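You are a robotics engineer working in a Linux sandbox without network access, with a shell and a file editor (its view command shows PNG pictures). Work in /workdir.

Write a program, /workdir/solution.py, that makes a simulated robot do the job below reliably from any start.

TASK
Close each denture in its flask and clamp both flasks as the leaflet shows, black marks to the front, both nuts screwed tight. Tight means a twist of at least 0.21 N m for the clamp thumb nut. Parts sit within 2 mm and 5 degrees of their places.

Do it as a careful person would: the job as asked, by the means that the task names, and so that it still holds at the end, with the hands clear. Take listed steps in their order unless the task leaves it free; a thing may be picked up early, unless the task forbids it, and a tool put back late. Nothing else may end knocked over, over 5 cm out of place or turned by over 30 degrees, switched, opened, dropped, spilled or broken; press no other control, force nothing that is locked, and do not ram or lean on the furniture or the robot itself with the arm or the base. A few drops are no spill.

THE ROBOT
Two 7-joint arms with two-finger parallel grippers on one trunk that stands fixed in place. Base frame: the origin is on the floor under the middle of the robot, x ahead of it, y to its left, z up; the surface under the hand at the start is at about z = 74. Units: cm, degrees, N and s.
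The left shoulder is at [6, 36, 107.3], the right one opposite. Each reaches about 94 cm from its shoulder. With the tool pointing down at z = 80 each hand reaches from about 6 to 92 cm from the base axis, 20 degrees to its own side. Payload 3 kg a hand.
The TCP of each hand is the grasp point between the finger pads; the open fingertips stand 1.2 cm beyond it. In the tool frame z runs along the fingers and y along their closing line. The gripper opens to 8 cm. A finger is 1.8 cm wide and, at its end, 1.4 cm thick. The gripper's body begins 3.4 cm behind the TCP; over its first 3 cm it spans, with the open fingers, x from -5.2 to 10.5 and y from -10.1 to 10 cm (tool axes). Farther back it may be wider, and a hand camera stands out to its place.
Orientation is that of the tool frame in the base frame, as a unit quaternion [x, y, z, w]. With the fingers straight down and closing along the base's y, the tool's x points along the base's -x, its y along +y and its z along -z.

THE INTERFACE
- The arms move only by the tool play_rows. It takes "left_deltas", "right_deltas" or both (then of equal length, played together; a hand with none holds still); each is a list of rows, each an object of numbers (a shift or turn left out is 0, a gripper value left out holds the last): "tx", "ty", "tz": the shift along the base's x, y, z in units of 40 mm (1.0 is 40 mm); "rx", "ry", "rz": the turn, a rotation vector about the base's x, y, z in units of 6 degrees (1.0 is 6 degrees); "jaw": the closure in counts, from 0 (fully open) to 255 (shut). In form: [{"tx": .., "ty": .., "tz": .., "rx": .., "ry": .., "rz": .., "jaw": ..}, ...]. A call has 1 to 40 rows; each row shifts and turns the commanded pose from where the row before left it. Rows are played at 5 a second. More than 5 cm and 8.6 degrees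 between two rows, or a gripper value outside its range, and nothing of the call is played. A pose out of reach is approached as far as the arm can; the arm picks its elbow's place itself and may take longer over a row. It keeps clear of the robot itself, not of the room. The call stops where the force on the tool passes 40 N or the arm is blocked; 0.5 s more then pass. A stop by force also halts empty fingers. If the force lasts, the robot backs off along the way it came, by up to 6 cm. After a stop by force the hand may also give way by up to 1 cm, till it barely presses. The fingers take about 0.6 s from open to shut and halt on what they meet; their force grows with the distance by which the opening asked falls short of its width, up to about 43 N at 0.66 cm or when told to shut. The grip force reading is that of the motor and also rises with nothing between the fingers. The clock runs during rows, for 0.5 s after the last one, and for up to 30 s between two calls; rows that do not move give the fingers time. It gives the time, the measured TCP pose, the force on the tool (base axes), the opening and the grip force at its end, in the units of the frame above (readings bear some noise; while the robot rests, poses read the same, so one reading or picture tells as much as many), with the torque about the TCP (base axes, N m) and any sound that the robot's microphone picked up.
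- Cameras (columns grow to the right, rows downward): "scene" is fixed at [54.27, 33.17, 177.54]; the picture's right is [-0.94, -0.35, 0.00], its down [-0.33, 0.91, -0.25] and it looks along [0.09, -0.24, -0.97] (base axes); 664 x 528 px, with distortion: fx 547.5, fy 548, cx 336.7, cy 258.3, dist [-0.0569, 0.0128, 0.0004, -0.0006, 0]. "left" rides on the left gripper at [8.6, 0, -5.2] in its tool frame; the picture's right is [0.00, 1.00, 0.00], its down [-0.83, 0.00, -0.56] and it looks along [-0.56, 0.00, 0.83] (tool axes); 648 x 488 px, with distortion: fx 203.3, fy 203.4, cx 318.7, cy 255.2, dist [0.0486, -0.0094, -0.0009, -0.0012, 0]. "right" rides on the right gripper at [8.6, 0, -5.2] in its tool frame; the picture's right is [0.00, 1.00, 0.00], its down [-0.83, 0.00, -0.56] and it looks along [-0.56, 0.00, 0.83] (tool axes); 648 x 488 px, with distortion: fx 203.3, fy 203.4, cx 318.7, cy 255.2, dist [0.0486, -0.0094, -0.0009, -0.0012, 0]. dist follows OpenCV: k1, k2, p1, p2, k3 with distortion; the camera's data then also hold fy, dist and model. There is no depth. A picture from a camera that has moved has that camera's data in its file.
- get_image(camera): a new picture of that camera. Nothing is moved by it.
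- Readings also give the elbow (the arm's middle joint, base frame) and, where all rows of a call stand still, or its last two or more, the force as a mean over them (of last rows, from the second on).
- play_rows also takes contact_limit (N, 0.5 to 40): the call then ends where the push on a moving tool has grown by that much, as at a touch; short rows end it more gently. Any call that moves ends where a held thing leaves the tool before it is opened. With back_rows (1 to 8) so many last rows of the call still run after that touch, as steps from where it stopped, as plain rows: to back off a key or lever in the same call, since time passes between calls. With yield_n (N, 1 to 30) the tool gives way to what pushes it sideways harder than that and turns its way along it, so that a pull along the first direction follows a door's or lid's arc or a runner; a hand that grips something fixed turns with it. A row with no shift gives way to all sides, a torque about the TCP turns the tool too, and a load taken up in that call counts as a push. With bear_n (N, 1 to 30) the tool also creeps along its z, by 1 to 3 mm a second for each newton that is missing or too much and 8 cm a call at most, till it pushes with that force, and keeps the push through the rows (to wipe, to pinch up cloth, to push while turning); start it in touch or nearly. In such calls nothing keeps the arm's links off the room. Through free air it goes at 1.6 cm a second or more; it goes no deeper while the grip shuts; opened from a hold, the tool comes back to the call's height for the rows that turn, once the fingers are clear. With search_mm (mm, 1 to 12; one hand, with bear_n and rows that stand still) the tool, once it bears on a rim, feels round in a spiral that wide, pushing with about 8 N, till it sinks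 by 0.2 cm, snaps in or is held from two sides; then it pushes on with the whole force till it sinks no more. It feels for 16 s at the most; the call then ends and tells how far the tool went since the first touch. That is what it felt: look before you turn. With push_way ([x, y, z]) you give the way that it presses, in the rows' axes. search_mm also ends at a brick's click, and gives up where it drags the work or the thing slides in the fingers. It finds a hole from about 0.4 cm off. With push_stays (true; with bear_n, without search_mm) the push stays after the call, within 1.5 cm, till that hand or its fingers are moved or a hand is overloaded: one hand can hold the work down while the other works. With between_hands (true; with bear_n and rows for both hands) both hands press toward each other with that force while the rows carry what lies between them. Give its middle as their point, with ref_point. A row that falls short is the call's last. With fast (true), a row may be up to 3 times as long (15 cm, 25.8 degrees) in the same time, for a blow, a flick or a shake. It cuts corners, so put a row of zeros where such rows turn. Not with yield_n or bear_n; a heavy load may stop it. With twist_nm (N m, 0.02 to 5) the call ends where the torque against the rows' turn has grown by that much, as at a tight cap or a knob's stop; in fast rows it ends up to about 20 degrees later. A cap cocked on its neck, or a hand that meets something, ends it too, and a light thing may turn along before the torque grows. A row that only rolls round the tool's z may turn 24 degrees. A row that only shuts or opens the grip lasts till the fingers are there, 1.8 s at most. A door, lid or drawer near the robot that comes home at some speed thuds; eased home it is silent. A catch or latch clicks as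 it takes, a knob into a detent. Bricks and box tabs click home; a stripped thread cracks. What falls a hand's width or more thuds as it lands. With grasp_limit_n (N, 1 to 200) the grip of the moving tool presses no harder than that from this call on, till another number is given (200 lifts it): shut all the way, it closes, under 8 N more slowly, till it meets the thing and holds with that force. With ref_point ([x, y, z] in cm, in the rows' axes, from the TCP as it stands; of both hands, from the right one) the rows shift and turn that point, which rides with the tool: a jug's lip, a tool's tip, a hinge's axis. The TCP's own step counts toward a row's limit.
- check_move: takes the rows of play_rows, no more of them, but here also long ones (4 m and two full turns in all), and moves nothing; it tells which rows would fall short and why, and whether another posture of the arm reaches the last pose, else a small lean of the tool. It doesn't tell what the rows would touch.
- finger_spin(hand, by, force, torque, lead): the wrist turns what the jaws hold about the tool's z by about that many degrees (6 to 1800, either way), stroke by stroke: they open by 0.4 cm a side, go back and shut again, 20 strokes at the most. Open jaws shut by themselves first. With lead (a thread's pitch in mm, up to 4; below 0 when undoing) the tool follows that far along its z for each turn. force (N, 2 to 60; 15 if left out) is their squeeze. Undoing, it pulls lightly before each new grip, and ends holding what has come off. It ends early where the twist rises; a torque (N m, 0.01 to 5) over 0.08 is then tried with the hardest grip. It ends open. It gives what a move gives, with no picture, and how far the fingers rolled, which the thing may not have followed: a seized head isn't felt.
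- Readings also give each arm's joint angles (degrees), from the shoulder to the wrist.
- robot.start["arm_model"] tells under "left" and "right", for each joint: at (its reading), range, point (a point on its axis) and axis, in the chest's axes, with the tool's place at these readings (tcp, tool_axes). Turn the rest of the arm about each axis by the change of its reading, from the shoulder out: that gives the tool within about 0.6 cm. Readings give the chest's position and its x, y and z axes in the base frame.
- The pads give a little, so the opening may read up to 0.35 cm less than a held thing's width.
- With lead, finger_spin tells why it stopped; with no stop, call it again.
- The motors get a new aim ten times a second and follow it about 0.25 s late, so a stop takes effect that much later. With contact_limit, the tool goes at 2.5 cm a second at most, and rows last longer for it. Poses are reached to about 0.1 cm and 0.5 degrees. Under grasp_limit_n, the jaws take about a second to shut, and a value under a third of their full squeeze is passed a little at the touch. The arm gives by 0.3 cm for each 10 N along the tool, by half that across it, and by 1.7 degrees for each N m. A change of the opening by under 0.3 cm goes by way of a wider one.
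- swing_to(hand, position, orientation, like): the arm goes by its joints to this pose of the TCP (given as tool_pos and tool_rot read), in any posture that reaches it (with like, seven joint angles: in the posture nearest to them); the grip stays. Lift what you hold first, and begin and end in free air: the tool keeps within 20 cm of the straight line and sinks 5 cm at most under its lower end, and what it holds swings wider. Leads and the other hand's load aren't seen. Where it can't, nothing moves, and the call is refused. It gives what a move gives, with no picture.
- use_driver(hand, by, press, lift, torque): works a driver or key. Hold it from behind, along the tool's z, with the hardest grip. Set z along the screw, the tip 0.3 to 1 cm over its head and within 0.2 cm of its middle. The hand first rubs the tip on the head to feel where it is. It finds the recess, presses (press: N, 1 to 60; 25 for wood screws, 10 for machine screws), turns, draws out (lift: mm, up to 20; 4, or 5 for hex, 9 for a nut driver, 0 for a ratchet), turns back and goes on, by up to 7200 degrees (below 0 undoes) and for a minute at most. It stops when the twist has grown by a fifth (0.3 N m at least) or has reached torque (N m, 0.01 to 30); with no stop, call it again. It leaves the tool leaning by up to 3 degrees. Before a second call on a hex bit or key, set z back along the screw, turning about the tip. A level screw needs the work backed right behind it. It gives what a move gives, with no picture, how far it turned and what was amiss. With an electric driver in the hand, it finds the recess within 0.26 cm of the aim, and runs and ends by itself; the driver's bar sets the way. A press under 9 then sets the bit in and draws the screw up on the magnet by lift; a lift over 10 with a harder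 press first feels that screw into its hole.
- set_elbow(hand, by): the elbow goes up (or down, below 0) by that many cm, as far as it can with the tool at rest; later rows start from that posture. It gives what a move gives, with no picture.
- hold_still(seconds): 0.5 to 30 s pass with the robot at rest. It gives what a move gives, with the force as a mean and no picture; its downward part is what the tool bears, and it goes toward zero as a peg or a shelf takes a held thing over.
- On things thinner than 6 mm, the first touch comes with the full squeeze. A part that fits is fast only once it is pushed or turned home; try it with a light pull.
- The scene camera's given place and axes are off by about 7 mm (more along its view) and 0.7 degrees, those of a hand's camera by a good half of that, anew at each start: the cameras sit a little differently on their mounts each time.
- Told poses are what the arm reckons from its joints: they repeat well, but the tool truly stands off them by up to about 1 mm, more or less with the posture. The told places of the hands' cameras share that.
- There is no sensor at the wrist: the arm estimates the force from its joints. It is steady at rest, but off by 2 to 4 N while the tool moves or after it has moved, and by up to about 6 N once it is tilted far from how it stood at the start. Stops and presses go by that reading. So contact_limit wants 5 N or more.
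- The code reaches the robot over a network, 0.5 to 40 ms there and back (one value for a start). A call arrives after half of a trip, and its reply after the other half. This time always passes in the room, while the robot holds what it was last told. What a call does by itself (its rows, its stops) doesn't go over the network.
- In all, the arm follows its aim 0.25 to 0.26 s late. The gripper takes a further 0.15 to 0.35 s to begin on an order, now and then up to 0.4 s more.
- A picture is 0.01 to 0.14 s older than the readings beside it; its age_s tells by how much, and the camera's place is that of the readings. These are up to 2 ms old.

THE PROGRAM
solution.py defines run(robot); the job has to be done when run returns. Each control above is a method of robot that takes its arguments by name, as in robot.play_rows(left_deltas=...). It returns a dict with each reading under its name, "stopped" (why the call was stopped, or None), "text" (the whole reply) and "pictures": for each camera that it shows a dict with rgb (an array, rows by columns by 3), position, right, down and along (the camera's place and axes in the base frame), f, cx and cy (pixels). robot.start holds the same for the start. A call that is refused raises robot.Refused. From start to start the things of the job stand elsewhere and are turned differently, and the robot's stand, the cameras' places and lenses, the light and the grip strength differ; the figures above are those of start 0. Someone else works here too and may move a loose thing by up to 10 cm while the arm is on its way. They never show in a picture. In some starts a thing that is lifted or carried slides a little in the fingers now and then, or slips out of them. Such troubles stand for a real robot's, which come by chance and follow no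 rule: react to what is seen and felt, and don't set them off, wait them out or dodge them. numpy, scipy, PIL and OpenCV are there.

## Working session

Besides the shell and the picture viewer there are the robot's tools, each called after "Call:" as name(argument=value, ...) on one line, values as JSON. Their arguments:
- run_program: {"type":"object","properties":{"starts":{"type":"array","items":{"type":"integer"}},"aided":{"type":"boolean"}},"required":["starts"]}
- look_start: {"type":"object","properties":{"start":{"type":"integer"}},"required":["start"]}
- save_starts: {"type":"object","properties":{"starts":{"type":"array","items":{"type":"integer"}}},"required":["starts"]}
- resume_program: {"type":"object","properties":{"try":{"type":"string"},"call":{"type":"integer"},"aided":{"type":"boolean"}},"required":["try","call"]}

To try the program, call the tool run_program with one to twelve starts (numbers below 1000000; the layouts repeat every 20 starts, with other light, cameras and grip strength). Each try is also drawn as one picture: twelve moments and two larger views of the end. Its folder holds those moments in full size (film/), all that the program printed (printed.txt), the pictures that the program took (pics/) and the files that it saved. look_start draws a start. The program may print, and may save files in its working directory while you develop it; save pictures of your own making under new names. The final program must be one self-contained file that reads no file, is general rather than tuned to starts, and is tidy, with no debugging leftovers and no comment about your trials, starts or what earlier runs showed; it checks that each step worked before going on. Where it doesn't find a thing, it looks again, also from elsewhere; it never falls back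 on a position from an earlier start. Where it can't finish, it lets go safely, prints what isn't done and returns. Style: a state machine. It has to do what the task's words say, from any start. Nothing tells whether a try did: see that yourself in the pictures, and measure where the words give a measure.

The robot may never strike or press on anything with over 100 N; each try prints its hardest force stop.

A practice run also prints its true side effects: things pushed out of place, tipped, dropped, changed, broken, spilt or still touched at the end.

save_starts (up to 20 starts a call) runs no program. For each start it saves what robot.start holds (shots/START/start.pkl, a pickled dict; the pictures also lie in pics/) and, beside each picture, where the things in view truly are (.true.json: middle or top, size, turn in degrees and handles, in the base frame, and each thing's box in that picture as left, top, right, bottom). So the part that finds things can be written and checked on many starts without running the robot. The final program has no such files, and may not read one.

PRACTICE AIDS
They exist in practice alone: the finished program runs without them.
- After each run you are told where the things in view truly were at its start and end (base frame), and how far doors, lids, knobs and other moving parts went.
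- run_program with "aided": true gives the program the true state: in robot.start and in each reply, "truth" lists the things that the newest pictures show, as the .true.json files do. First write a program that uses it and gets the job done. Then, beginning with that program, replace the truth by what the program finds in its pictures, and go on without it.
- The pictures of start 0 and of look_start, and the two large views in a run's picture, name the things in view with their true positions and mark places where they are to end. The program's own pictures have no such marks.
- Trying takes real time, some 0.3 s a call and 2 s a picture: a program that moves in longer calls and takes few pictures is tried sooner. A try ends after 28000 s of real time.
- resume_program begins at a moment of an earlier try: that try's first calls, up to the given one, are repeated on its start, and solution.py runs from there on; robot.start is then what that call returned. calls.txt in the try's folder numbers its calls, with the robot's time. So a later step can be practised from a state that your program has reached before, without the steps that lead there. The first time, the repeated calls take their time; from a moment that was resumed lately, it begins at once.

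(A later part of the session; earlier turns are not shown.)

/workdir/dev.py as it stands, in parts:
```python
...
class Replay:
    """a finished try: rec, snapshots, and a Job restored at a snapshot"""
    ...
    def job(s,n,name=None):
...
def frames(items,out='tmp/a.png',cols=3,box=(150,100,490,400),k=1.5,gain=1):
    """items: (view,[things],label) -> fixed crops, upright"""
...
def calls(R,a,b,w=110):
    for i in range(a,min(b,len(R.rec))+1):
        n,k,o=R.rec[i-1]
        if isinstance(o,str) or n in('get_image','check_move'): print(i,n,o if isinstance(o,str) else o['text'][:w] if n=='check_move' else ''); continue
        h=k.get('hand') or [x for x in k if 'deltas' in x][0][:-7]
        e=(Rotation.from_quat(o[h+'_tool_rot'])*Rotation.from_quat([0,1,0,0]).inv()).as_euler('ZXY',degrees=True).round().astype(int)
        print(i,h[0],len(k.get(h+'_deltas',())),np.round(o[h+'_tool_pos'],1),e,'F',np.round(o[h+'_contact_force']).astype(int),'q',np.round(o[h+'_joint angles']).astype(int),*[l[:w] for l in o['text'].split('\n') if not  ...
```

Call:
run_program(starts=[60,61,62,63,64,65,66,67,68,69])

```text
start 60: the program ran to its end; ended at 1393 s after 619 calls; force stops 0; side effects: none; picture: runs/045_start60/film.png
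truly, at the start (base frame, cm): brass flask bottom middle [58.7, 28.4, 76.1], turned 161.0 degrees; pink denture middle [73.5, 31.0, 75.6], turned -90.0 degrees; brass flask ring middle [85.4, 32.7, 76.2], turned -175.0 degrees; brass flask cover middle [84.2, 8.5, 75.6], turned -108.0 degrees; silver flask bottom middle [60.5, -10.8, 76.1], turned -93.0 degrees; red denture middle [72.2, -24.7, 75.6], turned -136.0 degrees; silver flask ring middle [56.4, -26.4, 76.2], turned -62.0 degrees; silver flask cover middle [69.8, -10.7, 75.6], turned 100.0 degrees; blue press bar middle [60.1, 5.0, 75.3], turned -37.0 degrees; yellow clamp spring middle [53.2, 19.0, 75.1], turned 129.0 degrees; yellow clamp spring middle [74.3, 25.6, 75.9], turned -111.0 degrees; clamp thumb nut middle [81.9, -13.5, 75.6], turned -172.0 degrees; clamp thumb nut middle [82.0, -18.5, 75.6], turned -90.0 degrees; flask clamp base middle [74.0, 3.5, 83.0], turned -90.0 degrees; grey parts board middle [71.0, 3.5, 75.0], turned -90.0 degrees
truly, at the end (base frame, cm): brass flask bottom middle [74.0, 3.5, 77.8], turned -91.0 degrees; brass flask ring middle [74.0, 3.5, 79.9], turned -91.0 degrees; brass flask cover middle [74.0, 3.5, 81.5], turned -91.0 degrees; silver flask bottom middle [74.0, 3.5, 83.0], turned -90.0 degrees; silver flask ring middle [74.0, 3.5, 85.1], turned -90.0 degrees; silver flask cover middle [74.0, 3.5, 86.7], turned -90.0 degrees; blue press bar middle [74.0, 3.6, 87.4], turned -91.0 degrees; yellow clamp spring middle [74.0, -2.6, 89.0], turned 39.0 degrees; yellow clamp spring middle [74.0, 9.8, 89.0], turned -127.0 degrees; clamp thumb nut middle [74.0, 9.7, 90.9], turned 121.0 degrees; clamp thumb nut middle [74.0, -2.7, 90.9], turned -128.0 degrees;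 teal t-shirt middle [68.6, -50.0, 78.5], its own corners (two of the hem, then the upper outer ends) [[73.0, -36.4, 74.6], [70.5, -50.0, 74.5], [60.9, -41.4, 74.7], [76.5, -43.0, 74.5]], the middle of its top edge [67.7, -63.9, 75.3], 13% lying open; folded teal t-shirt middle [75.1, 55.3, 76.9], turned -89.0 degrees; folded teal t-shirt middle [75.7, 55.7, 74.9], turned -91.0 degrees; grey laundry basket middle [81.5, -50.0, 76.5], turned -90.0 degrees; teal t-shirt middle [93.6, -50.0, 78.5], its own corners (two of the hem, then the upper outer ends) [[96.0, -35.9, 74.6], [95.4, -49.8, 74.5], [84.8, -42.6, 74.7], [100.4, -42.0, 74.5]], the middle of its top edge [94.6, -64.0, 75.3], 13% lying open
Both flasks are closed and clamped.

start 61: the program ran to its end; ended at 1400 s after 652 calls; force stops 0; side effects: none; picture: runs/045_start61/film.png
truly, at the start (base frame, cm): brass flask bottom middle [70.1, 25.2, 76.1], turned -137.0 degrees; pink denture middle [73.5, 36.0, 75.6], turned -90.0 degrees; brass flask ring middle [57.7, 36.4, 76.2], turned 52.0 degrees; brass flask cover middle [83.8, 34.5, 75.6], turned -141.0 degrees; silver flask bottom middle [71.7, -7.4, 76.1], turned 131.0 degrees; red denture middle [73.5, -19.0, 75.6], turned -90.0 degrees; silver flask ring middle [63.5, -20.0, 76.2], turned -90.0 degrees; silver flask cover middle [88.1, -5.8, 75.3], turned 88.0 degrees; blue press bar middle [59.5, 9.6, 75.3], turned 178.0 degrees; yellow clamp spring middle [90.5, 21.0, 75.1], turned -144.0 degrees; yellow clamp spring middle [55.1, 20.0, 75.1], turned 68.0 degrees; clamp thumb nut middle [82.0, -6.5, 75.6], turned -90.0 degrees; clamp thumb nut middle [82.0, -13.5, 75.6], turned -90.0 degrees; flask clamp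 base middle [74.0, 8.5, 83.0], turned -90.0 degrees; grey parts board middle [71.0, 8.5, 75.0], turned -90.0 degrees; teal t-shirt middle [68.6, -45.0, 78.5], its own corners (two of the hem, then the upper outer ends) [[73.0, -31.4, 74.6], [70.4, -45.0, 74.5], [60.9, -36.4, 74.7], [76.5, -38.0, 74.5]], the middle of its top edge [67.7, -59.0, 75.3], 13% lying open
truly, at the end (base frame, cm): brass flask bottom middle [73.9, 8.4, 77.8], turned -90.0 degrees; brass flask ring middle [74.0, 8.5, 79.9], turned -91.0 degrees; brass flask cover middle [73.9, 8.5, 81.5], turned -91.0 degrees; silver flask bottom middle [73.9, 8.4, 83.0], turned -91.0 degrees; silver flask ring middle [74.0, 8.4, 85.1], turned -91.0 degrees; silver flask cover middle [74.0, 8.4, 86.7], turned -91.0 degrees; blue press bar middle [74.1, 8.4, 87.4], turned 89.0 degrees; yellow clamp spring middle [73.9, 2.4, 89.0], turned -173.0 degrees; yellow clamp spring middle [73.9, 14.7, 89.0], turned 52.0 degrees; clamp thumb nut middle [74.0, 14.7, 90.9], turned -146.0 degrees; clamp thumb nut middle [73.9, 2.3, 90.9], turned -27.0 degrees; teal t-shirt middle [68.6, -45.0, 78.5], its own corners (two of the hem, then the upper outer ends) [[73.0, -31.4, 74.6], [70.4, -45.0, 74.5], [60.9, -36.4, 74.7], [76.5, -38.0, 74.5]], the middle of its top edge [67.7, -59.0, 75.3], 13% lying open; folded teal t-shirt middle [75.2, 60.2, 76.9], turned -89.0 degrees; grey laundry basket middle [81.5, -45.0, 76.5], turned -90.0 degrees; folded teal t-shirt middle [75.7, 60.7, 74.9], turned -91.0 degrees; teal t-shirt middle [93.6, -45.1, 78.5], its own corners (two of the hem, then the upper outer ends) [[96.0, -31.0, 74.6], [95.4, -44.8, 74.5], [84.8, -37.6, 74.7], [100.4, -37.1, 74.5]], the middle of its top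 edge [94.6, -59.0, 75.3], 13% lying open
Both flasks are closed and clamped.

start 62: the program ran to its end; ended at 1567 s after 720 calls; force stops 0; side effects: none; picture: runs/045_start62/film.png
truly, at the start (base frame, cm): brass flask bottom middle [59.9, 15.4, 76.1], turned 70.0 degrees; pink denture middle [73.5, 26.0, 75.6], turned -90.0 degrees; brass flask ring middle [58.8, 25.7, 76.2], turned 12.0 degrees; brass flask cover middle [86.7, 21.7, 75.5], turned 166.0 degrees; silver flask bottom middle [56.4, -14.8, 76.1], turned -110.0 degrees; red denture middle [74.0, -29.8, 75.6], turned 158.0 degrees; silver flask ring middle [57.7, -30.8, 76.2], turned 82.0 degrees; silver flask cover middle [67.1, -18.7, 75.6], turned 108.0 degrees; blue press bar middle [59.3, 0.2, 75.3], turned 146.0 degrees; yellow clamp spring middle [78.8, -12.5, 75.9], turned -109.0 degrees; yellow clamp spring middle [85.0, -1.3, 75.9], turned -157.0 degrees; clamp thumb nut middle [82.0, -16.5, 75.6], turned -90.0 degrees; clamp thumb nut middle [82.8, -24.8, 75.6], turned 126.0 degrees; teal t-shirt middle [68.6, -55.0, 78.5], its own corners (two of the hem, then the upper outer ends) [[73.0, -41.4, 74.6], [70.4, -55.0, 74.5], [60.9, -46.4, 74.7], [76.5, -48.0, 74.5]], the middle of its top edge [67.7, -69.0, 75.3], 13% lying open; flask clamp base middle [74.0, -1.5, 83.0], turned -90.0 degrees; grey parts board middle [71.0, -1.5, 75.0], turned -90.0 degrees
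truly, at the end (base frame, cm): brass flask bottom middle [73.8, -1.8, 77.8], turned -90.0 degrees; brass flask ring middle [73.8, -1.8, 79.9], turned -90.0 degrees; brass flask cover middle [73.8, -1.8, 81.5], turned -90.0 degrees; silver flask bottom middle [73.8, -1.8, 83.0], turned -90.0 degrees; silver flask ring middle [73.8, -1.8, 85.1], turned -90.0 degrees; silver flask cover middle [73.7, -1.8, 86.7], turned -90.0 degrees; blue press bar middle [73.8, -1.7, 87.4], turned 90.0 degrees; yellow clamp spring middle [73.7, -8.0, 89.0], turned -38.0 degrees; yellow clamp spring middle [73.6, 4.4, 89.0], turned -49.0 degrees; clamp thumb nut middle [73.7, 4.4, 90.9], turned -167.0 degrees; clamp thumb nut middle [73.8, -8.0, 90.9], turned -36.0 degrees; teal t-shirt middle [68.6, -55.0, 78.5], its own corners (two of the hem, then the upper outer ends) [[73.0, -41.4, 74.6], [70.4, -55.0, 74.5], [60.9, -46.4, 74.7], [76.5, -48.0, 74.5]], the middle of its top edge [67.7, -69.0, 75.3], 13% lying open; folded teal t-shirt middle [75.2, 50.2, 76.9], turned -89.0 degrees; folded teal t-shirt middle [75.7, 50.7, 74.9], turned -91.0 degrees; grey laundry basket middle [81.5, -55.0, 76.5], turned -90.0 degrees; teal t-shirt middle [93.6, -55.1, 78.5], its own corners (two of the hem, then the upper outer ends) [[96.0, -41.0, 74.6], [95.4, -54.8, 74.5], [84.8, -47.6, 74.7], [100.4, -47.1, 74.5]], the middle of its top edge [94.6, -69.0, 75.3], 13% lying open
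Both flasks are closed and clamped.

start 63: the program ran to its end; ended at 1680 s after 795 calls; force stops 0; side effects: none; picture: runs/045_start63/film.png
truly, at the start (base frame, cm): brass flask bottom middle [62.9, -6.9, 76.1], turned 91.0 degrees; pink denture middle [73.3, 33.1, 75.6], turned -145.0 degrees; brass flask ring middle [62.9, 8.4, 76.2], turned -11.0 degrees; brass flask cover middle [68.3, 19.5, 75.6], turned -4.0 degrees; silver flask bottom middle [59.9, -24.5, 76.1], turned -37.0 degrees; red denture middle [73.5, -24.0, 75.6], turned -90.0 degrees; silver flask ring middle [85.1, -25.5, 76.2], turned -167.0 degrees; silver flask cover middle [73.6, -10.9, 75.6], turned -157.0 degrees; blue press bar middle [85.5, 12.9, 75.3], turned 65.0 degrees; yellow clamp spring middle [83.3, -3.3, 75.9], turned -136.0 degrees; yellow clamp spring middle [53.9, 15.2, 75.1], turned -136.0 degrees; clamp thumb nut middle [83.5, -11.5, 75.6], turned -33.0 degrees; clamp thumb nut middle [82.0, -18.5, 75.6], turned -90.0 degrees; teal t-shirt middle [68.6, -50.0, 78.5], its own corners (two of the hem, then the upper outer ends) [[73.0, -36.4, 74.6], [70.5, -50.0, 74.5], [60.9, -41.4, 74.7], [76.5, -43.0, 74.5]], the middle of its top edge [67.7, -63.9, 75.3], 13% lying open; flask clamp base middle [74.0, 3.5, 83.0], turned -90.0 degrees; grey parts board middle [71.0, 3.5, 75.0], turned -90.0 degrees
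truly, at the end (base frame, cm): brass flask bottom middle [73.7, 3.8, 77.8], turned -91.0 degrees; brass flask ring middle [73.7, 3.8, 79.9], turned -91.0 degrees; brass flask cover middle [73.6, 3.8, 81.5], turned -91.0 degrees; silver flask bottom middle [73.7, 3.8, 83.0], turned -91.0 degrees; silver flask ring middle [73.7, 3.8, 85.1], turned -91.0 degrees; silver flask cover middle [73.7, 3.8, 86.7], turned -91.0 degrees; blue press bar middle [73.8, 3.7, 87.4], turned -91.0 degrees; yellow clamp spring middle [73.8, 10.0, 89.0], turned -145.0 degrees; yellow clamp spring middle [73.6, -2.3, 89.0], turned 174.0 degrees; clamp thumb nut middle [73.6, -2.4, 90.9], turned -75.0 degrees; clamp thumb nut middle [73.8, 10.0, 90.9], turned -138.0 degrees; teal t-shirt middle [68.6, -50.0, 78.5], its own corners (two of the hem, then the upper outer ends) [[73.0, -36.4, 74.6], [70.4, -50.0, 74.5], [60.9, -41.4, 74.7], [76.5, -43.0, 74.5]], the middle of its top edge [67.7, -64.0, 75.3], 13% lying open; folded teal t-shirt middle [75.1, 55.3, 76.9], turned -89.0 degrees; folded teal t-shirt middle [75.7, 55.7, 74.9], turned -91.0 degrees; grey laundry basket middle [81.5, -50.0, 76.5], turned -90.0 degrees; teal t-shirt middle [93.6, -50.0, 78.5], its own corners (two of the hem, then the upper outer ends) [[96.0, -35.9, 74.6], [95.4, -49.8, 74.5], [84.8, -42.6, 74.7], [100.4, -42.0, 74.5]], the middle of its top edge [94.6, -64.0, 75.3], 13% lying open
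Setback: the silver flask cover isn't where it was
Both flasks are closed and clamped.

start 64: the program ran to its end; ended at 1905 s after 995 calls; force stops 0; side effects: none; picture: runs/045_start64/film.png
truly, at the start (base frame, cm): brass flask bottom middle [55.3, 32.5, 76.0], turned -98.0 degrees; pink denture middle [73.5, 36.0, 75.6], turned -90.0 degrees; brass flask ring middle [70.6, 27.1, 76.2], turned 22.0 degrees; brass flask cover middle [86.1, 12.8, 75.6], turned -174.0 degrees; silver flask bottom middle [56.8, -7.9, 76.1], turned 17.0 degrees; red denture middle [74.7, -21.0, 75.6], turned -40.0 degrees; silver flask ring middle [65.2, -19.4, 76.2], turned 54.0 degrees; silver flask cover middle [73.5, -8.0, 75.6], turned -90.0 degrees; blue press bar middle [58.5, 6.2, 75.3], turned 28.0 degrees; yellow clamp spring middle [56.3, 18.4, 75.9], turned 119.0 degrees; yellow clamp spring middle [62.5, 19.4, 75.9], turned -84.0 degrees; clamp thumb nut middle [82.9, -3.6, 75.6], turned 120.0 degrees; clamp thumb nut middle [84.0, -18.2, 75.6], turned 167.0 degrees; flask clamp base middle [74.0, 8.5, 83.0], turned -90.0 degrees; grey parts board middle [71.0, 8.5, 75.0], turned -90.0 degrees; teal t-shirt middle [68.6, -45.0, 78.5], its own corners (two of the hem, then the upper outer ends) [[73.0, -31.4, 74.6], [70.5, -45.0, 74.5], [60.9, -36.4, 74.7], [76.5, -38.0, 74.5]], the middle of its top edge [67.7, -58.9, 75.3], 13% lying open
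truly, at the end (base frame, cm): brass flask bottom middle [74.0, 8.6, 77.8], turned -90.0 degrees; brass flask ring middle [74.1, 8.6, 79.9], turned -90.0 degrees; brass flask cover middle [74.1, 8.6, 81.5], turned -90.0 degrees; silver flask bottom middle [74.2, 8.6, 83.0], turned -90.0 degrees; silver flask ring middle [74.2, 8.6, 85.1], turned -90.0 degrees; silver flask cover middle [74.1, 8.7, 86.7], turned -90.0 degrees; blue press bar middle [74.0, 8.6, 87.4], turned 89.0 degrees; yellow clamp spring middle [73.9, 2.4, 89.0], turned 178.0 degrees; yellow clamp spring middle [74.0, 14.8, 89.0], turned -83.0 degrees; clamp thumb nut middle [74.0, 14.8, 90.9], turned 55.0 degrees; clamp thumb nut middle [74.0, 2.4, 90.9], turned -119.0 degrees; teal t-shirt middle [68.6, -45.0, 78.5], its own corners (two of the hem, then the upper outer ends) [[73.0, -31.4, 74.6], [70.5, -45.0, 74.5], [60.9, -36.4, 74.7], [76.5, -38.0, 74.5]], the middle of its top edge [67.7, -58.9, 75.3], 13% lying open; folded teal t-shirt middle [75.1, 60.3, 76.9], turned -89.0 degrees; grey laundry basket middle [81.5, -45.0, 76.5], turned -90.0 degrees; folded teal t-shirt middle [75.7, 60.7, 74.9], turned -91.0 degrees; teal t-shirt middle [93.6, -45.0, 78.5], its own corners (two of the hem, then the upper outer ends) [[96.0, -30.9, 74.6], [95.4, -44.8, 74.5], [84.8, -37.6, 74.7], [100.4, -37.0, 74.5]], the middle of its top edge [94.6, -59.0, 75.3], 13% lying open
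Setback: the red denture doesn't seem to sit in its place
Setback: the red denture isn't in the fingers as it should be
Setback: the red denture isn't in the fingers as it should be
Setback: the red denture isn't in the fingers as it should be
Setback: the yellow spring isn't in the fingers as it should be
Both flasks are closed and clamped.

start 65: the program ran to its end; ended at 1611 s after 804 calls; force stops 0; side effects: none; picture: runs/045_start65/film.png
truly, at the start (base frame, cm): brass flask bottom middle [55.0, 22.3, 75.9], turned -87.0 degrees; pink denture middle [73.5, 36.0, 75.6], turned -90.0 degrees; brass flask ring middle [68.8, 27.1, 76.2], turned -175.0 degrees; brass flask cover middle [83.0, 34.4, 75.6], turned 121.0 degrees; silver flask bottom middle [83.1, -23.5, 76.1], turned -11.0 degrees; red denture middle [73.5, -19.0, 75.6], turned -90.0 degrees; silver flask ring middle [64.5, -22.0, 76.2], turned -32.0 degrees; silver flask cover middle [71.2, -8.2, 75.6], turned 72.0 degrees; blue press bar middle [57.6, -4.4, 75.3], turned 131.0 degrees; yellow clamp spring middle [52.6, 7.9, 75.1], turned 139.0 degrees; yellow clamp spring middle [89.3, 19.5, 75.1], turned 63.0 degrees; clamp thumb nut middle [82.1, 0.1, 75.6], turned 176.0 degrees; clamp thumb nut middle [82.0, -13.5, 75.6], turned -90.0 degrees; teal t-shirt middle [68.6, -45.0, 78.5], its own corners (two of the hem, then the upper outer ends) [[73.0, -31.4, 74.6], [70.4, -45.0, 74.5], [60.9, -36.4, 74.7], [76.5, -38.0, 74.5]], the middle of its top edge [67.7, -59.0, 75.3], 13% lying open
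truly, at the end (base frame, cm): brass flask bottom middle [73.9, 8.4, 77.8], turned -92.0 degrees; brass flask ring middle [73.9, 8.4, 79.9], turned -92.0 degrees; brass flask cover middle [73.8, 8.4, 81.5], turned -92.0 degrees; silver flask bottom middle [73.8, 8.4, 83.0], turned -92.0 degrees; silver flask ring middle [73.8, 8.4, 85.1], turned -92.0 degrees; silver flask cover middle [73.8, 8.5, 86.7], turned -93.0 degrees; blue press bar middle [73.9, 8.4, 87.4], turned 88.0 degrees; yellow clamp spring middle [74.1, 14.6, 89.0], turned 126.0 degrees; yellow clamp spring middle [73.7, 2.2, 89.0], turned 37.0 degrees; clamp thumb nut middle [74.1, 14.6, 90.9], turned 137.0 degrees; clamp thumb nut middle [73.8, 2.2, 90.9], turned -76.0 degrees; teal t-shirt middle [68.6, -45.0, 78.5], its own corners (two of the hem, then the upper outer ends) [[73.0, -31.4, 74.6], [70.4, -45.0, 74.5], [60.9, -36.4, 74.7], [76.5, -38.0, 74.5]], the middle of its top edge [67.7, -59.0, 75.3], 13% lying open; folded teal t-shirt middle [75.2, 60.2, 76.9], turned -89.0 degrees; grey laundry basket middle [81.5, -45.0, 76.5], turned -90.0 degrees; folded teal t-shirt middle [75.7, 60.7, 74.9], turned -91.0 degrees; teal t-shirt middle [93.6, -45.1, 78.5], its own corners (two of the hem, then the upper outer ends) [[96.0, -31.0, 74.6], [95.4, -44.8, 74.5], [84.8, -37.6, 74.7], [100.4, -37.1, 74.5]], the middle of its top edge [94.6, -59.0, 75.3], 13% lying open
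Setback: the fingers didn't get down to the brass flask bottom
Setback: the fingers didn't get down to the brass flask bottom
Both flasks are closed and clamped.

start 66: the program ran to its end; ended at 1580 s after 761 calls; force stops 0; side effects: none; picture: runs/045_start66/film.png
truly, at the start (base frame, cm): brass flask bottom middle [57.0, 18.7, 76.1], turned -45.0 degrees; pink denture middle [73.5, 31.0, 75.6], turned -90.0 degrees; brass flask ring middle [63.5, 32.0, 76.2], turned -90.0 degrees; brass flask cover middle [68.9, 18.2, 75.6], turned 0.0 degrees; silver flask bottom middle [54.7, -25.5, 75.9], turned 81.0 degrees; red denture middle [73.5, -24.0, 75.6], turned -90.0 degrees; silver flask ring middle [64.6, 2.1, 76.2], turned -89.0 degrees; silver flask cover middle [61.6, -12.0, 75.6], turned 55.0 degrees; blue press bar middle [57.3, 3.7, 75.3], turned -95.0 degrees; yellow clamp spring middle [53.0, 28.2, 75.1], turned 105.0 degrees; yellow clamp spring middle [79.6, 31.3, 75.9], turned 96.0 degrees; clamp thumb nut middle [83.8, -4.8, 75.6], turned 20.0 degrees; clamp thumb nut middle [82.0, -18.5, 75.6], turned -90.0 degrees; flask clamp base middle [74.0, 3.5, 83.0], turned -90.0 degrees; grey parts board middle [71.0, 3.5, 75.0], turned -90.0 degrees; teal t-shirt middle [68.6, -50.0, 78.5], its own corners (two of the hem, then the upper outer ends) [[73.0, -36.4, 74.6], [70.5, -50.0, 74.5], [60.9, -41.4, 74.7], [76.5, -43.0, 74.5]], the middle of its top edge [67.7, -63.9, 75.3], 13% lying open
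truly, at the end (base frame, cm): brass flask bottom middle [74.0, 3.4, 77.8], turned -90.0 degrees; brass flask ring middle [74.0, 3.4, 79.9], turned -91.0 degrees; brass flask cover middle [73.9, 3.4, 81.5], turned -91.0 degrees; silver flask bottom middle [73.9, 3.4, 83.0], turned -91.0 degrees; silver flask ring middle [74.0, 3.4, 85.1], turned -91.0 degrees; silver flask cover middle [74.0, 3.4, 86.7], turned -90.0 degrees; blue press bar middle [74.0, 3.5, 87.4], turned -90.0 degrees; yellow clamp spring middle [73.9, -2.7, 89.0], turned -27.0 degrees; yellow clamp spring middle [74.0, 9.8, 89.0], turned 83.0 degrees; clamp thumb nut middle [74.0, 9.7, 90.9], turned 1.0 degrees; clamp thumb nut middle [73.9, -2.7, 90.9], turned -168.0 degrees; teal t-shirt middle [68.6, -50.0, 78.5], its own corners (two of the hem, then the upper outer ends) [[73.0, -36.4, 74.6], [70.5, -50.0, 74.5], [60.9, -41.4, 74.7], [76.5, -43.0, 74.5]], the middle of its top edge [67.7, -63.9, 75.3], 13% lying open; folded teal t-shirt middle [75.1, 55.3, 76.9], turned -89.0 degrees; folded teal t-shirt middle [75.7, 55.7, 74.9], turned -91.0 degrees; grey laundry basket middle [81.5, -50.0, 76.5], turned -90.0 degrees; teal t-shirt middle [93.6, -50.0, 78.5], its own corners (two of the hem, then the upper outer ends) [[96.0, -35.9, 74.6], [95.4, -49.8, 74.5], [84.8, -42.6, 74.7], [100.4, -42.0, 74.5]], the middle of its top edge [94.6, -64.0, 75.3], 13% lying open
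Setback: the silver flask ring isn't where it was
Setback: the yellow spring doesn't seem to sit in its place
Both flasks are closed and clamped.

start 67: the program ran to its end; ended at 1612 s after 817 calls; force stops 0; side effects: none; picture: runs/045_start67/film.png
truly, at the start (base frame, cm): brass flask bottom middle [58.7, 16.8, 76.1], turned -161.0 degrees; pink denture middle [73.5, 31.0, 75.6], turned -90.0 degrees; brass flask ring middle [59.1, 32.6, 76.2], turned 6.0 degrees; brass flask cover middle [71.2, 19.2, 75.6], turned 125.0 degrees; silver flask bottom middle [71.6, -10.6, 76.1], turned 171.0 degrees; red denture middle [73.5, -24.0, 75.6], turned -90.0 degrees; silver flask ring middle [66.4, -27.3, 76.2], turned -88.0 degrees; silver flask cover middle [86.1, 7.8, 75.6], turned -54.0 degrees; blue press bar middle [62.0, 3.5, 75.3], turned -90.0 degrees; yellow clamp spring middle [55.0, 5.4, 75.1], turned -40.0 degrees; yellow clamp spring middle [85.0, 31.5, 75.9], turned -172.0 degrees; clamp thumb nut middle [82.0, -11.5, 75.6], turned -90.0 degrees; clamp thumb nut middle [82.0, -18.5, 75.6], turned -90.0 degrees; teal t-shirt middle [68.6, -50.0, 78.5], its own corners (two of the hem, then the upper outer ends) [[73.0, -36.4, 74.6], [70.4, -50.0, 74.5], [60.9, -41.4, 74.7], [76.5, -43.0, 74.5]], the middle of its top edge [67.7, -64.0, 75.3], 13% lying open; flask clamp base middle [74.0, 3.5, 83.0], turned -90.0 degrees; grey parts board middle [71.0, 3.5, 75.0], turned -90.0 degrees
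truly, at the end (base frame, cm): brass flask bottom middle [73.9, 3.5, 77.8], turned -91.0 degrees; brass flask ring middle [73.8, 3.5, 79.9], turned -91.0 degrees; brass flask cover middle [73.8, 3.5, 81.5], turned -91.0 degrees; silver flask bottom middle [73.8, 3.5, 83.0], turned -91.0 degrees; silver flask ring middle [73.9, 3.5, 85.1], turned -91.0 degrees; silver flask cover middle [73.9, 3.5, 86.7], turned -91.0 degrees; blue press bar middle [73.9, 3.5, 87.4], turned -91.0 degrees; yellow clamp spring middle [73.9, 9.6, 89.0], turned -27.0 degrees; yellow clamp spring middle [73.8, -2.7, 89.0], turned -170.0 degrees; clamp thumb nut middle [74.0, 9.6, 90.9], turned -95.0 degrees; clamp thumb nut middle [73.8, -2.8, 90.9], turned -134.0 degrees; teal t-shirt middle [68.6, -50.0, 78.5], its own corners (two of the hem, then the upper outer ends) [[73.0, -36.4, 74.6], [70.4, -50.0, 74.5], [60.9, -41.4, 74.7], [76.5, -43.0, 74.5]], the middle of its top edge [67.7, -64.0, 75.3], 13% lying open; folded teal t-shirt middle [75.2, 55.2, 76.9], turned -89.0 degrees; folded teal t-shirt middle [75.7, 55.7, 74.9], turned -91.0 degrees; grey laundry basket middle [81.5, -50.0, 76.5], turned -90.0 degrees; teal t-shirt middle [93.6, -50.1, 78.5], its own corners (two of the hem, then the upper outer ends) [[96.0, -36.0, 74.6], [95.4, -49.8, 74.5], [84.8, -42.6, 74.7], [100.4, -42.1, 74.5]], the middle of its top edge [94.6, -64.0, 75.3], 13% lying open
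Setback: the silver flask cover isn't in the fingers as it should be
Setback: the black nut isn't in the fingers as it should be
Both flasks are closed and clamped.

start 68: the program ran to its end; ended at 1546 s after 745 calls; force stops 1, the hardest at 40 N; side effects: none; picture: runs/045_start68/film.png
truly, at the start (base frame, cm): brass flask bottom middle [60.1, 14.2, 76.1], turned 2.0 degrees; pink denture middle [73.5, 26.0, 75.6], turned -90.0 degrees; brass flask ring middle [63.5, 27.0, 76.2], turned -90.0 degrees; brass flask cover middle [87.3, 3.0, 75.4], turned -89.0 degrees; silver flask bottom middle [57.5, -18.0, 76.1], turned -118.0 degrees; red denture middle [73.5, -29.0, 75.6], turned -90.0 degrees; silver flask ring middle [57.0, -33.1, 76.2], turned -163.0 degrees; silver flask cover middle [73.5, -18.0, 75.6], turned -90.0 degrees; blue press bar middle [57.8, -2.1, 75.3], turned 118.0 degrees; yellow clamp spring middle [77.2, 19.2, 75.9], turned 50.0 degrees; yellow clamp spring middle [76.8, 13.9, 75.9], turned 141.0 degrees; clamp thumb nut middle [83.2, -7.7, 75.6], turned -96.0 degrees; clamp thumb nut middle [82.8, -25.1, 75.6], turned -86.0 degrees; flask clamp base middle [74.0, -1.5, 83.0], turned -90.0 degrees; grey parts board middle [71.0, -1.5, 75.0], turned -90.0 degrees; folded teal t-shirt middle [75.2, 50.2, 76.9], turned -89.0 degrees
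truly, at the end (base frame, cm): brass flask bottom middle [73.8, -1.8, 77.8], turned -89.0 degrees; brass flask ring middle [73.8, -1.8, 79.9], turned -89.0 degrees; brass flask cover middle [73.8, -1.8, 81.5], turned -89.0 degrees; silver flask bottom middle [73.9, -1.8, 83.0], turned -89.0 degrees; silver flask ring middle [73.9, -1.9, 85.1], turned -89.0 degrees; silver flask cover middle [73.9, -1.9, 86.7], turned -89.0 degrees; blue press bar middle [73.9, -1.8, 87.4], turned 91.0 degrees; yellow clamp spring middle [73.9, -7.9, 89.0], turned 23.0 degrees; yellow clamp spring middle [73.6, 4.4, 89.0], turned 142.0 degrees; clamp thumb nut middle [73.7, 4.4, 90.9], turned -121.0 degrees; clamp thumb nut middle [74.0, -8.0, 90.9], turned -125.0 degrees; teal t-shirt middle [68.6, -55.0, 78.5], its own corners (two of the hem, then the upper outer ends) [[73.0, -41.4, 74.6], [70.4, -55.0, 74.5], [60.9, -46.4, 74.7], [76.5, -48.0, 74.5]], the middle of its top edge [67.7, -69.0, 75.3], 13% lying open; folded teal t-shirt middle [75.2, 50.2, 76.9], turned -89.0 degrees; folded teal t-shirt middle [75.7, 50.7, 74.9], turned -91.0 degrees; grey laundry basket middle [81.5, -55.0, 76.5], turned -90.0 degrees; teal t-shirt middle [93.6, -55.1, 78.5], its own corners (two of the hem, then the upper outer ends) [[96.0, -41.0, 74.6], [95.4, -54.8, 74.5], [84.8, -47.6, 74.7], [100.4, -47.1, 74.5]], the middle of its top edge [94.6, -69.0, 75.3], 13% lying open
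Setback: the left arm stopped in row 1 (left hand): the force on the tool passed its limit at 40 N (the readings are from after the stop); the commanded pose is now the measured one
Both flasks are closed and clamped.

start 69: the program ran to its end; ended at 1663 s after 744 calls; force stops 0; side effects: none; picture: runs/045_start69/film.png
truly, at the start (base frame, cm): brass flask bottom middle [75.2, 20.1, 76.1], turned -80.0 degrees; pink denture middle [73.5, 31.0, 75.6], turned -90.0 degrees; brass flask ring middle [89.5, 31.1, 75.9], turned -8.0 degrees; brass flask cover middle [57.3, 31.8, 75.6], turned -91.0 degrees; silver flask bottom middle [64.8, -13.1, 76.1], turned 72.0 degrees; red denture middle [73.5, -24.0, 75.6], turned -90.0 degrees; silver flask ring middle [55.2, -19.6, 76.1], turned 103.0 degrees; silver flask cover middle [73.5, -13.0, 75.6], turned -90.0 degrees; blue press bar middle [59.0, 11.4, 75.3], turned 14.0 degrees; yellow clamp spring middle [81.4, -2.2, 75.9], turned -65.0 degrees; yellow clamp spring middle [82.8, 5.7, 75.9], turned -8.0 degrees; clamp thumb nut middle [82.0, -11.5, 75.6], turned -90.0 degrees; clamp thumb nut middle [82.0, -18.5, 75.6], turned -90.0 degrees; teal t-shirt middle [68.6, -50.0, 78.5], its own corners (two of the hem, then the upper outer ends) [[73.0, -36.4, 74.6], [70.4, -50.0, 74.5], [60.9, -41.4, 74.7], [76.5, -43.0, 74.5]], the middle of its top edge [67.7, -64.0, 75.3], 13% lying open; flask clamp base middle [74.0, 3.5, 83.0], turned -90.0 degrees; grey parts board middle [71.0, 3.5, 75.0], turned -90.0 degrees
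truly, at the end (base frame, cm): brass flask bottom middle [73.9, 3.6, 77.8], turned -90.0 degrees; brass flask ring middle [73.9, 3.6, 79.9], turned -90.0 degrees; brass flask cover middle [73.8, 3.5, 81.5], turned -91.0 degrees; silver flask bottom middle [73.8, 3.5, 83.0], turned -91.0 degrees; silver flask ring middle [73.9, 3.5, 85.1], turned -91.0 degrees; silver flask cover middle [73.9, 3.4, 86.7], turned -91.0 degrees; blue press bar middle [73.9, 3.4, 87.4], turned -91.0 degrees; yellow clamp spring middle [73.9, -2.6, 89.0], turned -83.0 degrees; yellow clamp spring middle [73.8, 9.7, 89.0], turned -8.0 degrees; clamp thumb nut middle [73.9, -2.7, 90.9], turned 110.0 degrees; clamp thumb nut middle [73.9, 9.7, 90.9], turned -49.0 degrees; teal t-shirt middle [68.6, -50.0, 78.5], its own corners (two of the hem, then the upper outer ends) [[73.0, -36.4, 74.6], [70.4, -50.0, 74.5], [60.9, -41.4, 74.7], [76.5, -43.0, 74.5]], the middle of its top edge [67.7, -64.0, 75.3], 13% lying open; folded teal t-shirt middle [75.2, 55.2, 76.9], turned -89.0 degrees; folded teal t-shirt middle [75.7, 55.7, 74.9], turned -91.0 degrees; grey laundry basket middle [81.5, -50.0, 76.5], turned -90.0 degrees; teal t-shirt middle [93.6, -50.1, 78.5], its own corners (two of the hem, then the upper outer ends) [[96.0, -36.0, 74.6], [95.4, -49.8, 74.5], [84.8, -42.6, 74.7], [100.4, -42.1, 74.5]], the middle of its top edge [94.6, -64.0, 75.3], 13% lying open
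Both flasks are closed and clamped.
```

```bash
cd /workdir; cat tmp/t7b.out | tail -11; grep -n "" runs/045_start64/log.txt | awk -F: '{print}' | sed -n '/CHOOSE red denture/,/CHOOSE silver flask cover/p' | grep -v "^[0-9]*: *[0-9]*     " | cut -c1-220 | head -90
```

```text
29 t179 bottom0 SLIDE+6 spring6 spring25 SLIDE-6 ..ring26 ..bottom20 ........nut21 .
30 t58 bottom0 cover0 SLIDE+9 spring23 SLIDE-9 .........spring31 ....
31 t204 SLIDE+3 bottom21 SLIDE-3 ....bottom22 ...cover47 ....nut25 .nut21 .
32 t409 cover0 SLIDE+12 PULL54 bottom5 SLIDE-12 .denture34 .........spring21 .nut26 ..
33 t113 cover0 SLIDE+6 spring8 SLIDE-6 ....bottom34 ..ring20 ..bar28 ..spring38 .nut24 .nut22 .
34 t246 cover0 denture0 SLIDE-21 spring16 SLIDE+21 ....bottom29 ...cover39 .bar70 ...nut25 .nut22 .
35 t46 .denture20 .......bar33 ..spring42 ..nut20 .
36 t61 SLIDE-3 ring27 SLIDE+3 .denture20 ........spring26 ..nut34 .nut22 .
37 t206 ring2 cover0 SLIDE+12 bottom24 cover0 SLIDE-15 spring9 SLIDE+3 .denture20 .......bar28 ..spring20 .nut26 ..
38 t124 cover0 SLIDE+9 spring7 SLIDE-9 ....bottom20 ......spring25 .nut23 .nut21 .
39 t35 ......ring25 ..bar26 .spring38 ...nut20 .
81: 284 CHOOSE red denture [ 74.8 -21.2  75.6] c11 right  yrp[139.   0.  -0.] [ 0.1 -0.   1.7] o5.5 [] direct f0.0 -> approach
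82: 288   seen 
83: 292   lower touch=False above=-0.07 F=[-2.5, 0.3, 0.6]
84: 296   hold [-0.08  0.08  1.63] pitch 0.9 w3.89 s0.84 
85: 300   hold [-0.13  0.07  1.64] pitch 0.4 w3.89 s0.90 
86: 300   base s0.73 
87: 307   lower touch=True above=0.76 F=[-1.5, -1.3, 0.9]
88: 308    play_rows ['the right tool went since the first touch: [0.31, 0.51, 0.01]']
89: 308   SEARCH None
90: 315   base s0.72 
91: 315   CHECK False red denture [-0.4   0.36 -0.02  6.07 -0.8   3.58] 
92: 315 SETBACK the red denture doesn't seem to sit in its place
93: 315 recover cpu114
94: 317 survey cpu114
95: 363   base s0.73 
96: 363   CHECK False red denture [-0.2   0.35  0.14  8.52 -1.88  2.84] 
106: 365 CHOOSE red denture [74.2  8.8 84.2] c26 left  yrp[-87.   8.  -2.] [-0.1 -1.6  1.7] o8.0 []  f0.0 -> approach
107: 368   seen 
108: 376   lower touch=False above=-0.04 F=[-0.3, -2.5, 0.4]
109: 377 SETBACK the red denture isn't in the fingers as it should be
110: 377 recover cpu117
111: 379   lower touch=True above=10.92 F=[3.5, -2.1, -0.4]
112: 381 survey cpu117
113: 426   base s0.73 
123: 428 CHOOSE red denture [73.9  8.8 84.1] c29 left  yrp[-89. -12.  -8.] [-0.1  1.6  1.9] o8.0 []  f0.0 -> approach
124: 431   seen 
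125: 432 CHOOSE red denture [74.1  8.8 83.9] c29 left  yrp[-95.  -9.   3.] [-0.1  1.7  1.9] o8.0 []  f0.0 -> approach
126: 435   seen 
127: 436 CHOOSE red denture [73.5  9.1 84. ] c29 left  yrp[-95.  -8.   2.] [-0.1  1.6  1.9] o8.0 []  f0.0 -> approach
128: 439   seen 
129: 442   lower touch=False above=0.10 F=[-0.1, -0.9, 0.7]
130: 443 SETBACK the red denture isn't in the fingers as it should be
131: 443 recover cpu129
132: 445   lower touch=True above=11.00 F=[-6.0, 0.5, 0.2]
133: 447 survey cpu129
134: 492   base s0.75 
144: 494 CHOOSE red denture [74.3  8.7 84.1] c29 left  yrp[-90. -12.  -8.] [-0.1  1.6  1.9] o8.0 []  f0.0 -> approach
145: 497   seen 
146: 498 CHOOSE red denture [74.4  8.7 83.9] c29 left  yrp[-96.  -8.   6.] [-0.1  1.6  1.9] o8.0 []  f0.0 -> approach
147: 501   seen 
148: 503   lower touch=False above=-0.02 F=[-0.9, -2.1, -0.6]
149: 504 SETBACK the red denture isn't in the fingers as it should be
150: 504 recover cpu139
151: 506   lower touch=True above=11.13 F=[-4.9, 0.2, 1.6]
152: 508 survey cpu139
153: 553   base s0.75 
163: 553 CHOOSE red denture [74.2  8.5 84. ] c29 left  yrp[-95.  -8.  10.] [-0.1  1.8  1.5] o8.0 []  f0.0 -> choose
164: 554 CHOOSE silver flask ring [ 65.3 -19.5  75.9] c20 right  yrp[54.  0.  0.] [-0.4 -0.   1.8] o7.4 []  f4.2 -> approach
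165: 559   seen 
166: 567   lower touch=False above=0.00 F=[-1.4, -1.6, 1.1]
167: 571   hold [-0.44  0.01  1.77] pitch 0.5 w5.78 s0.93 
168: 571 park cpu148
169: 574   lower touch=True above=1.04 F=[-1.8, -1.8, 0.8]
170: 580 CHOOSE silver flask ring [ 63.  -18.   75.9] c8 left  yrp[60. -0.  0.] [-0.4  0.   1.8] o7.4 [] direct f4.2 -> approach
171: 584   seen 
172: 591   lower touch=False above=-0.04 F=[0.2, -1.4, 1.8]
173: 595   hold [-0.43 -0.01  1.77] pitch 0.3 w5.78 s0.96 
174: 598   hold [-0.51 -0.05  1.75] pitch 0.2 w5.78 s0.78 
175: 598   base s0.95 
176: 608   lower touch=True above=0.67 F=[-1.0, -0.5, 1.9]
177: 615   base s0.77 
178: 615   CHECK True silver flask ring [-0.01  0.19  0.02  0.03  0.03 -0.24] 
179: 616 CHOOSE silver flask cover [63.  -0.6 75.3] c4 left  yrp[ 1.  0. -0.] [-0.4  0.   1.3] o7.4 [] direct f8.6 -> approach
```

```bash
cd /workdir && grep -H "CHECK.*denture" runs/045_start*/log.txt | cut -c1-160; sed -n 58,90p dev.py
```

```text
runs/045_start60/log.txt: 122   CHECK True pink denture [-0.04 -0.09 -0.04  0.    0.01  2.05] 
runs/045_start60/log.txt: 290   CHECK True red denture [ 0.22 -0.14  0.04  0.   -0.    0.15] 
runs/045_start61/log.txt: 134   CHECK True pink denture [-0.14  0.01  0.04  1.25  1.91  1.21] 
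runs/045_start61/log.txt: 263   CHECK True red denture [ 0.14 -0.14 -0.08  0.02 -0.01 -2.12] 
runs/045_start62/log.txt: 165   CHECK True pink denture [-0.08  0.01  0.01  0.02  0.01  1.4 ] 
runs/045_start62/log.txt: 312   CHECK True red denture [ 0.24 -0.    0.05  1.11 -1.6   0.  ] 
runs/045_start63/log.txt: 295   CHECK True pink denture [-0.04 -0.06  0.02  0.01  0.01  1.86] 
runs/045_start63/log.txt: 429   CHECK True red denture [ 0.12 -0.18  0.04  0.03 -0.01  1.28] 
runs/045_start64/log.txt: 186   CHECK True pink denture [-0.05 -0.09 -0.06  0.01  0.    1.4 ] 
runs/045_start64/log.txt: 315   CHECK False red denture [-0.4   0.36 -0.02  6.07 -0.8   3.58] 
runs/045_start64/log.txt: 363   CHECK False red denture [-0.2   0.35  0.14  8.52 -1.88  2.84] 
runs/045_start65/log.txt: 308   CHECK True pink denture [-0.15 -0.1  -0.03  0.01  0.01  0.4 ] 
runs/045_start65/log.txt: 465   CHECK True red denture [ 0.17 -0.25  0.02  0.02 -0.01  0.81] 
runs/045_start66/log.txt: 181   CHECK True pink denture [-0.14 -0.04  0.02  0.02 -0.    1.04] 
runs/045_start66/log.txt: 357   CHECK True red denture [ 0.32 -0.11  0.01 -0.   -0.01 -0.04] 
runs/045_start67/log.txt: 238   CHECK True pink denture [-0.01 -0.   -0.17 -1.04  0.34  2.41] 
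runs/045_start67/log.txt: 384   CHECK True red denture [ 0.08 -0.23  0.01  0.01 -0.01  0.33] 
runs/045_start68/log.txt: 260   CHECK True pink denture [-0.03 -0.08 -0.    0.02  0.    0.19] 
runs/045_start68/log.txt: 387   CHECK True red denture [ 0.13  0.02  0.03  0.02 -0.01 -0.1 ] 
runs/045_start69/log.txt: 240   CHECK True pink denture [-0.09 -0.03 -0.03  0.    0.01  0.75] 
runs/045_start69/log.txt: 419   CHECK True red denture [ 0.22 -0.3  -0.05 -0.02 -0.02  0.26] 
    """items: (view,[things],label) -> fixed crops, upright"""
    ims=[]
    for v,ts,label in items:
        x0,y0,x1,y1=box; A=np.array([[-k,0,k*x1],[0,-k,k*y1]],float); im=cv2.warpAffine(np.clip(v.picture['rgb'][:,:,::-1]*float(gain),0,255).astype(np.uint8),A,(int(k*(x1-x0)),int(k*(y1-y0))),flags=cv2.INTER_CUBIC)
        for t in ts:
            m=Match(t,v,(),2.5)
            if m.usable:
                for p,w,e in zip(v.project(carry(t.pose,m.points)),m.weights,m.misses): cv2.circle(im,tuple(np.round(A@[*p,1]).astype(int)),1,(0,255,0) if w>.5 and abs(e)<1 else (255,0,255),-1)
        cv2.putText(im,str(label),(4,16),0,.55,(0,255,255),1); ims.append(im)
    while len(ims)%cols: ims.append(ims[0]*0)
    cv2.imwrite(out,np.vstack([np.hstack(ims[i:i+cols]) for i in range(0,len(ims),cols)]))
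def calls(R,a,b,w=110):
    for i in range(a,min(b,len(R.rec))+1):
        n,k,o=R.rec[i-1]
        if isinstance(o,str) or n in('get_image','check_move'): print(i,n,o if isinstance(o,str) else o['text'][:w] if n=='check_move' else ''); continue
        h=k.get('hand') or [x for x in k if 'deltas' in x][0][:-7]
        e=(Rotation.from_quat(o[h+'_tool_rot'])*Rotation.from_quat([0,1,0,0]).inv()).as_euler('ZXY',degrees=True).round().astype(int)
        print(i,h[0],len(k.get(h+'_deltas',())),np.round(o[h+'_tool_pos'],1),e,'F',np.round(o[h+'_contact_force']).astype(int),'q',np.round(o[h+'_joint angles']).astype(int),*[l[:w] for l in o['text'].split('\n') if not l.startswith(('time_s','left','right','chest','stops so'))])
```

```bash
cd /workdir && cat > solution.py <<'E'
def run(robot):
    for cam in ('left','right','scene'):
        o=robot.get_image(camera=cam)
        for t in o.get('truth') or []:
            if t['name'] in ('red denture','silver flask bottom','flask clamp base'): print(cam,{k:v for k,v in t.items() if k in('name','centre','yaw','tilt','size')})
E
sed -n '305,310p;550,556p' runs/045_start64/calls.txt | cut -c1-150
cat > tmp/a.py <<'E'
from dev import *
R=Replay('045_start64')
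calls(R,304,312); calls(R,374,379); calls(R,440,444); calls(R,502,505)
it=[]
for n in (312,315,368,431,439,497,501,598):
    j=R.job(n,'look'); it.append((j.view,[],n))
frames(it,cols=4,box=(220,130,420,350),k=2)
E
./py tmp/a.py
```

```text
305 518.8 s play_rows
306 519.5 s play_rows
307 523.1 s play_rows
308 540.2 s play_rows
309 541.8 s play_rows
310 542.8 s play_rows
550 914.1 s get_image
551 917.5 s play_rows
552 918.6 s play_rows
553 918.7 s get_image
554 927.1 s check_move
555 931.5 s play_rows
556 932.6 s play_rows
304 r 1 [73.8  8.4 87.1] [90 -7  0] F [ 0 -1  0] q [ 26  64  15  50 -20  63 -49]
305 r 1 [73.8  8.4 87. ] [90 -7  0] F [-2  0  0] q [ 26  64  15  50 -20  63 -49]
306 r 1 [73.8  8.4 87. ] [90 -7  0] F [-2  0  0] q [ 26  64  15  50 -20  63 -49]
307 r 17 [73.8  8.4 85.3] [90 -7  0] F [-2 -1  1] q [ 26  65  15  50 -20  61 -49] stopped in row 15 (right hand): the force on the tool changed by as much as was asked; the commanded pose now 
308 r 3 [74.1  8.8 85.3] [91 -6  0] F [-6  1  9] q [ 27  68  15  46 -19  63 -50] the right tool went since the first touch: [0.31, 0.51, 0.01]
309 r 1 [74.1  8.8 85.3] [91 -6  0] F [-1  0  1] q [ 27  68  15  46 -19  63 -50]
310 r 2 [74.3  8.7 87.6] [91 -7  0] F [-1 -2  0] q [ 27  66  15  46 -19  65 -51]
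311 r 3 [74.3  8.7 87.7] [91 -7  0] F [ 0 -1  1] q [ 27  66  15  46 -19  65 -51]
312 get_image 
374 l 1 [72.5  8.8 89.3] [-87   9  -1] F [ 1 -2  0] q [  8  39  17  93 -20  43 -52]
375 l 1 [72.4  8.8 89.2] [-87   9  -1] F [ 1 -2  0] q [  8  39  18  93 -20  43 -52]
376 l 15 [72.5  8.8 84.7] [-87   9  -1] F [ 0 -2  0] q [  9  43  16  92 -22  39 -51]
377 l 1 [72.8  8.8 85.1] [-88   9  -1] F [ 5 -2  4] q [  9  43  16  92 -22  39 -52]
378 l 3 [72.8  8.8 85.1] [-88   9  -1] F [ 5 -2  4] q [  9  43  16  92 -22  39 -52]
379 l 37 [73.1  8.8 84.9] [-88  10   0] F [ 4 -2  0] q [  9  44  16  92 -23  38 -51] stopped in row 5 (left hand): the force on the tool changed by as much as was asked; the commanded pose now li
440 l 1 [75.3  9.3 89.4] [-93  -8   1] F [ 0 -3 -1] q [ 10  54  18  62 -13  74 -67]
441 l 1 [75.3  9.3 89.3] [-93  -8   1] F [ 0 -2  0] q [ 10  54  18  62 -13  74 -67]
442 l 16 [75.4  9.4 84.9] [-93  -8   1] F [ 0 -1  1] q [ 10  58  18  62 -14  70 -67]
443 l 1 [75.1  9.3 85. ] [-93  -8   1] F [-7  1  3] q [ 10  57  18  63 -14  70 -67]
444 l 3 [75.1  9.3 85. ] [-93  -8   1] F [-7  1  2] q [ 10  57  18  63 -14  70 -67]
502 l 1 [76.   8.6 89.1] [-96  -8  10] F [ 0 -1  0] q [ 17  61  13  49 -18  83 -68]
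503 l 15 [75.9  8.6 84.6] [-96  -8  10] F [-1 -2 -1] q [ 17  64  13  50 -19  79 -67]
504 l 1 [75.8  8.6 85.1] [-96  -9  10] F [-9  0  9] q [ 17  64  13  50 -19  80 -68]
505 l 3 [75.8  8.6 85.1] [-96  -9  10] F [-9  0  9] q [ 17  64  13  50 -19  80 -68]
```

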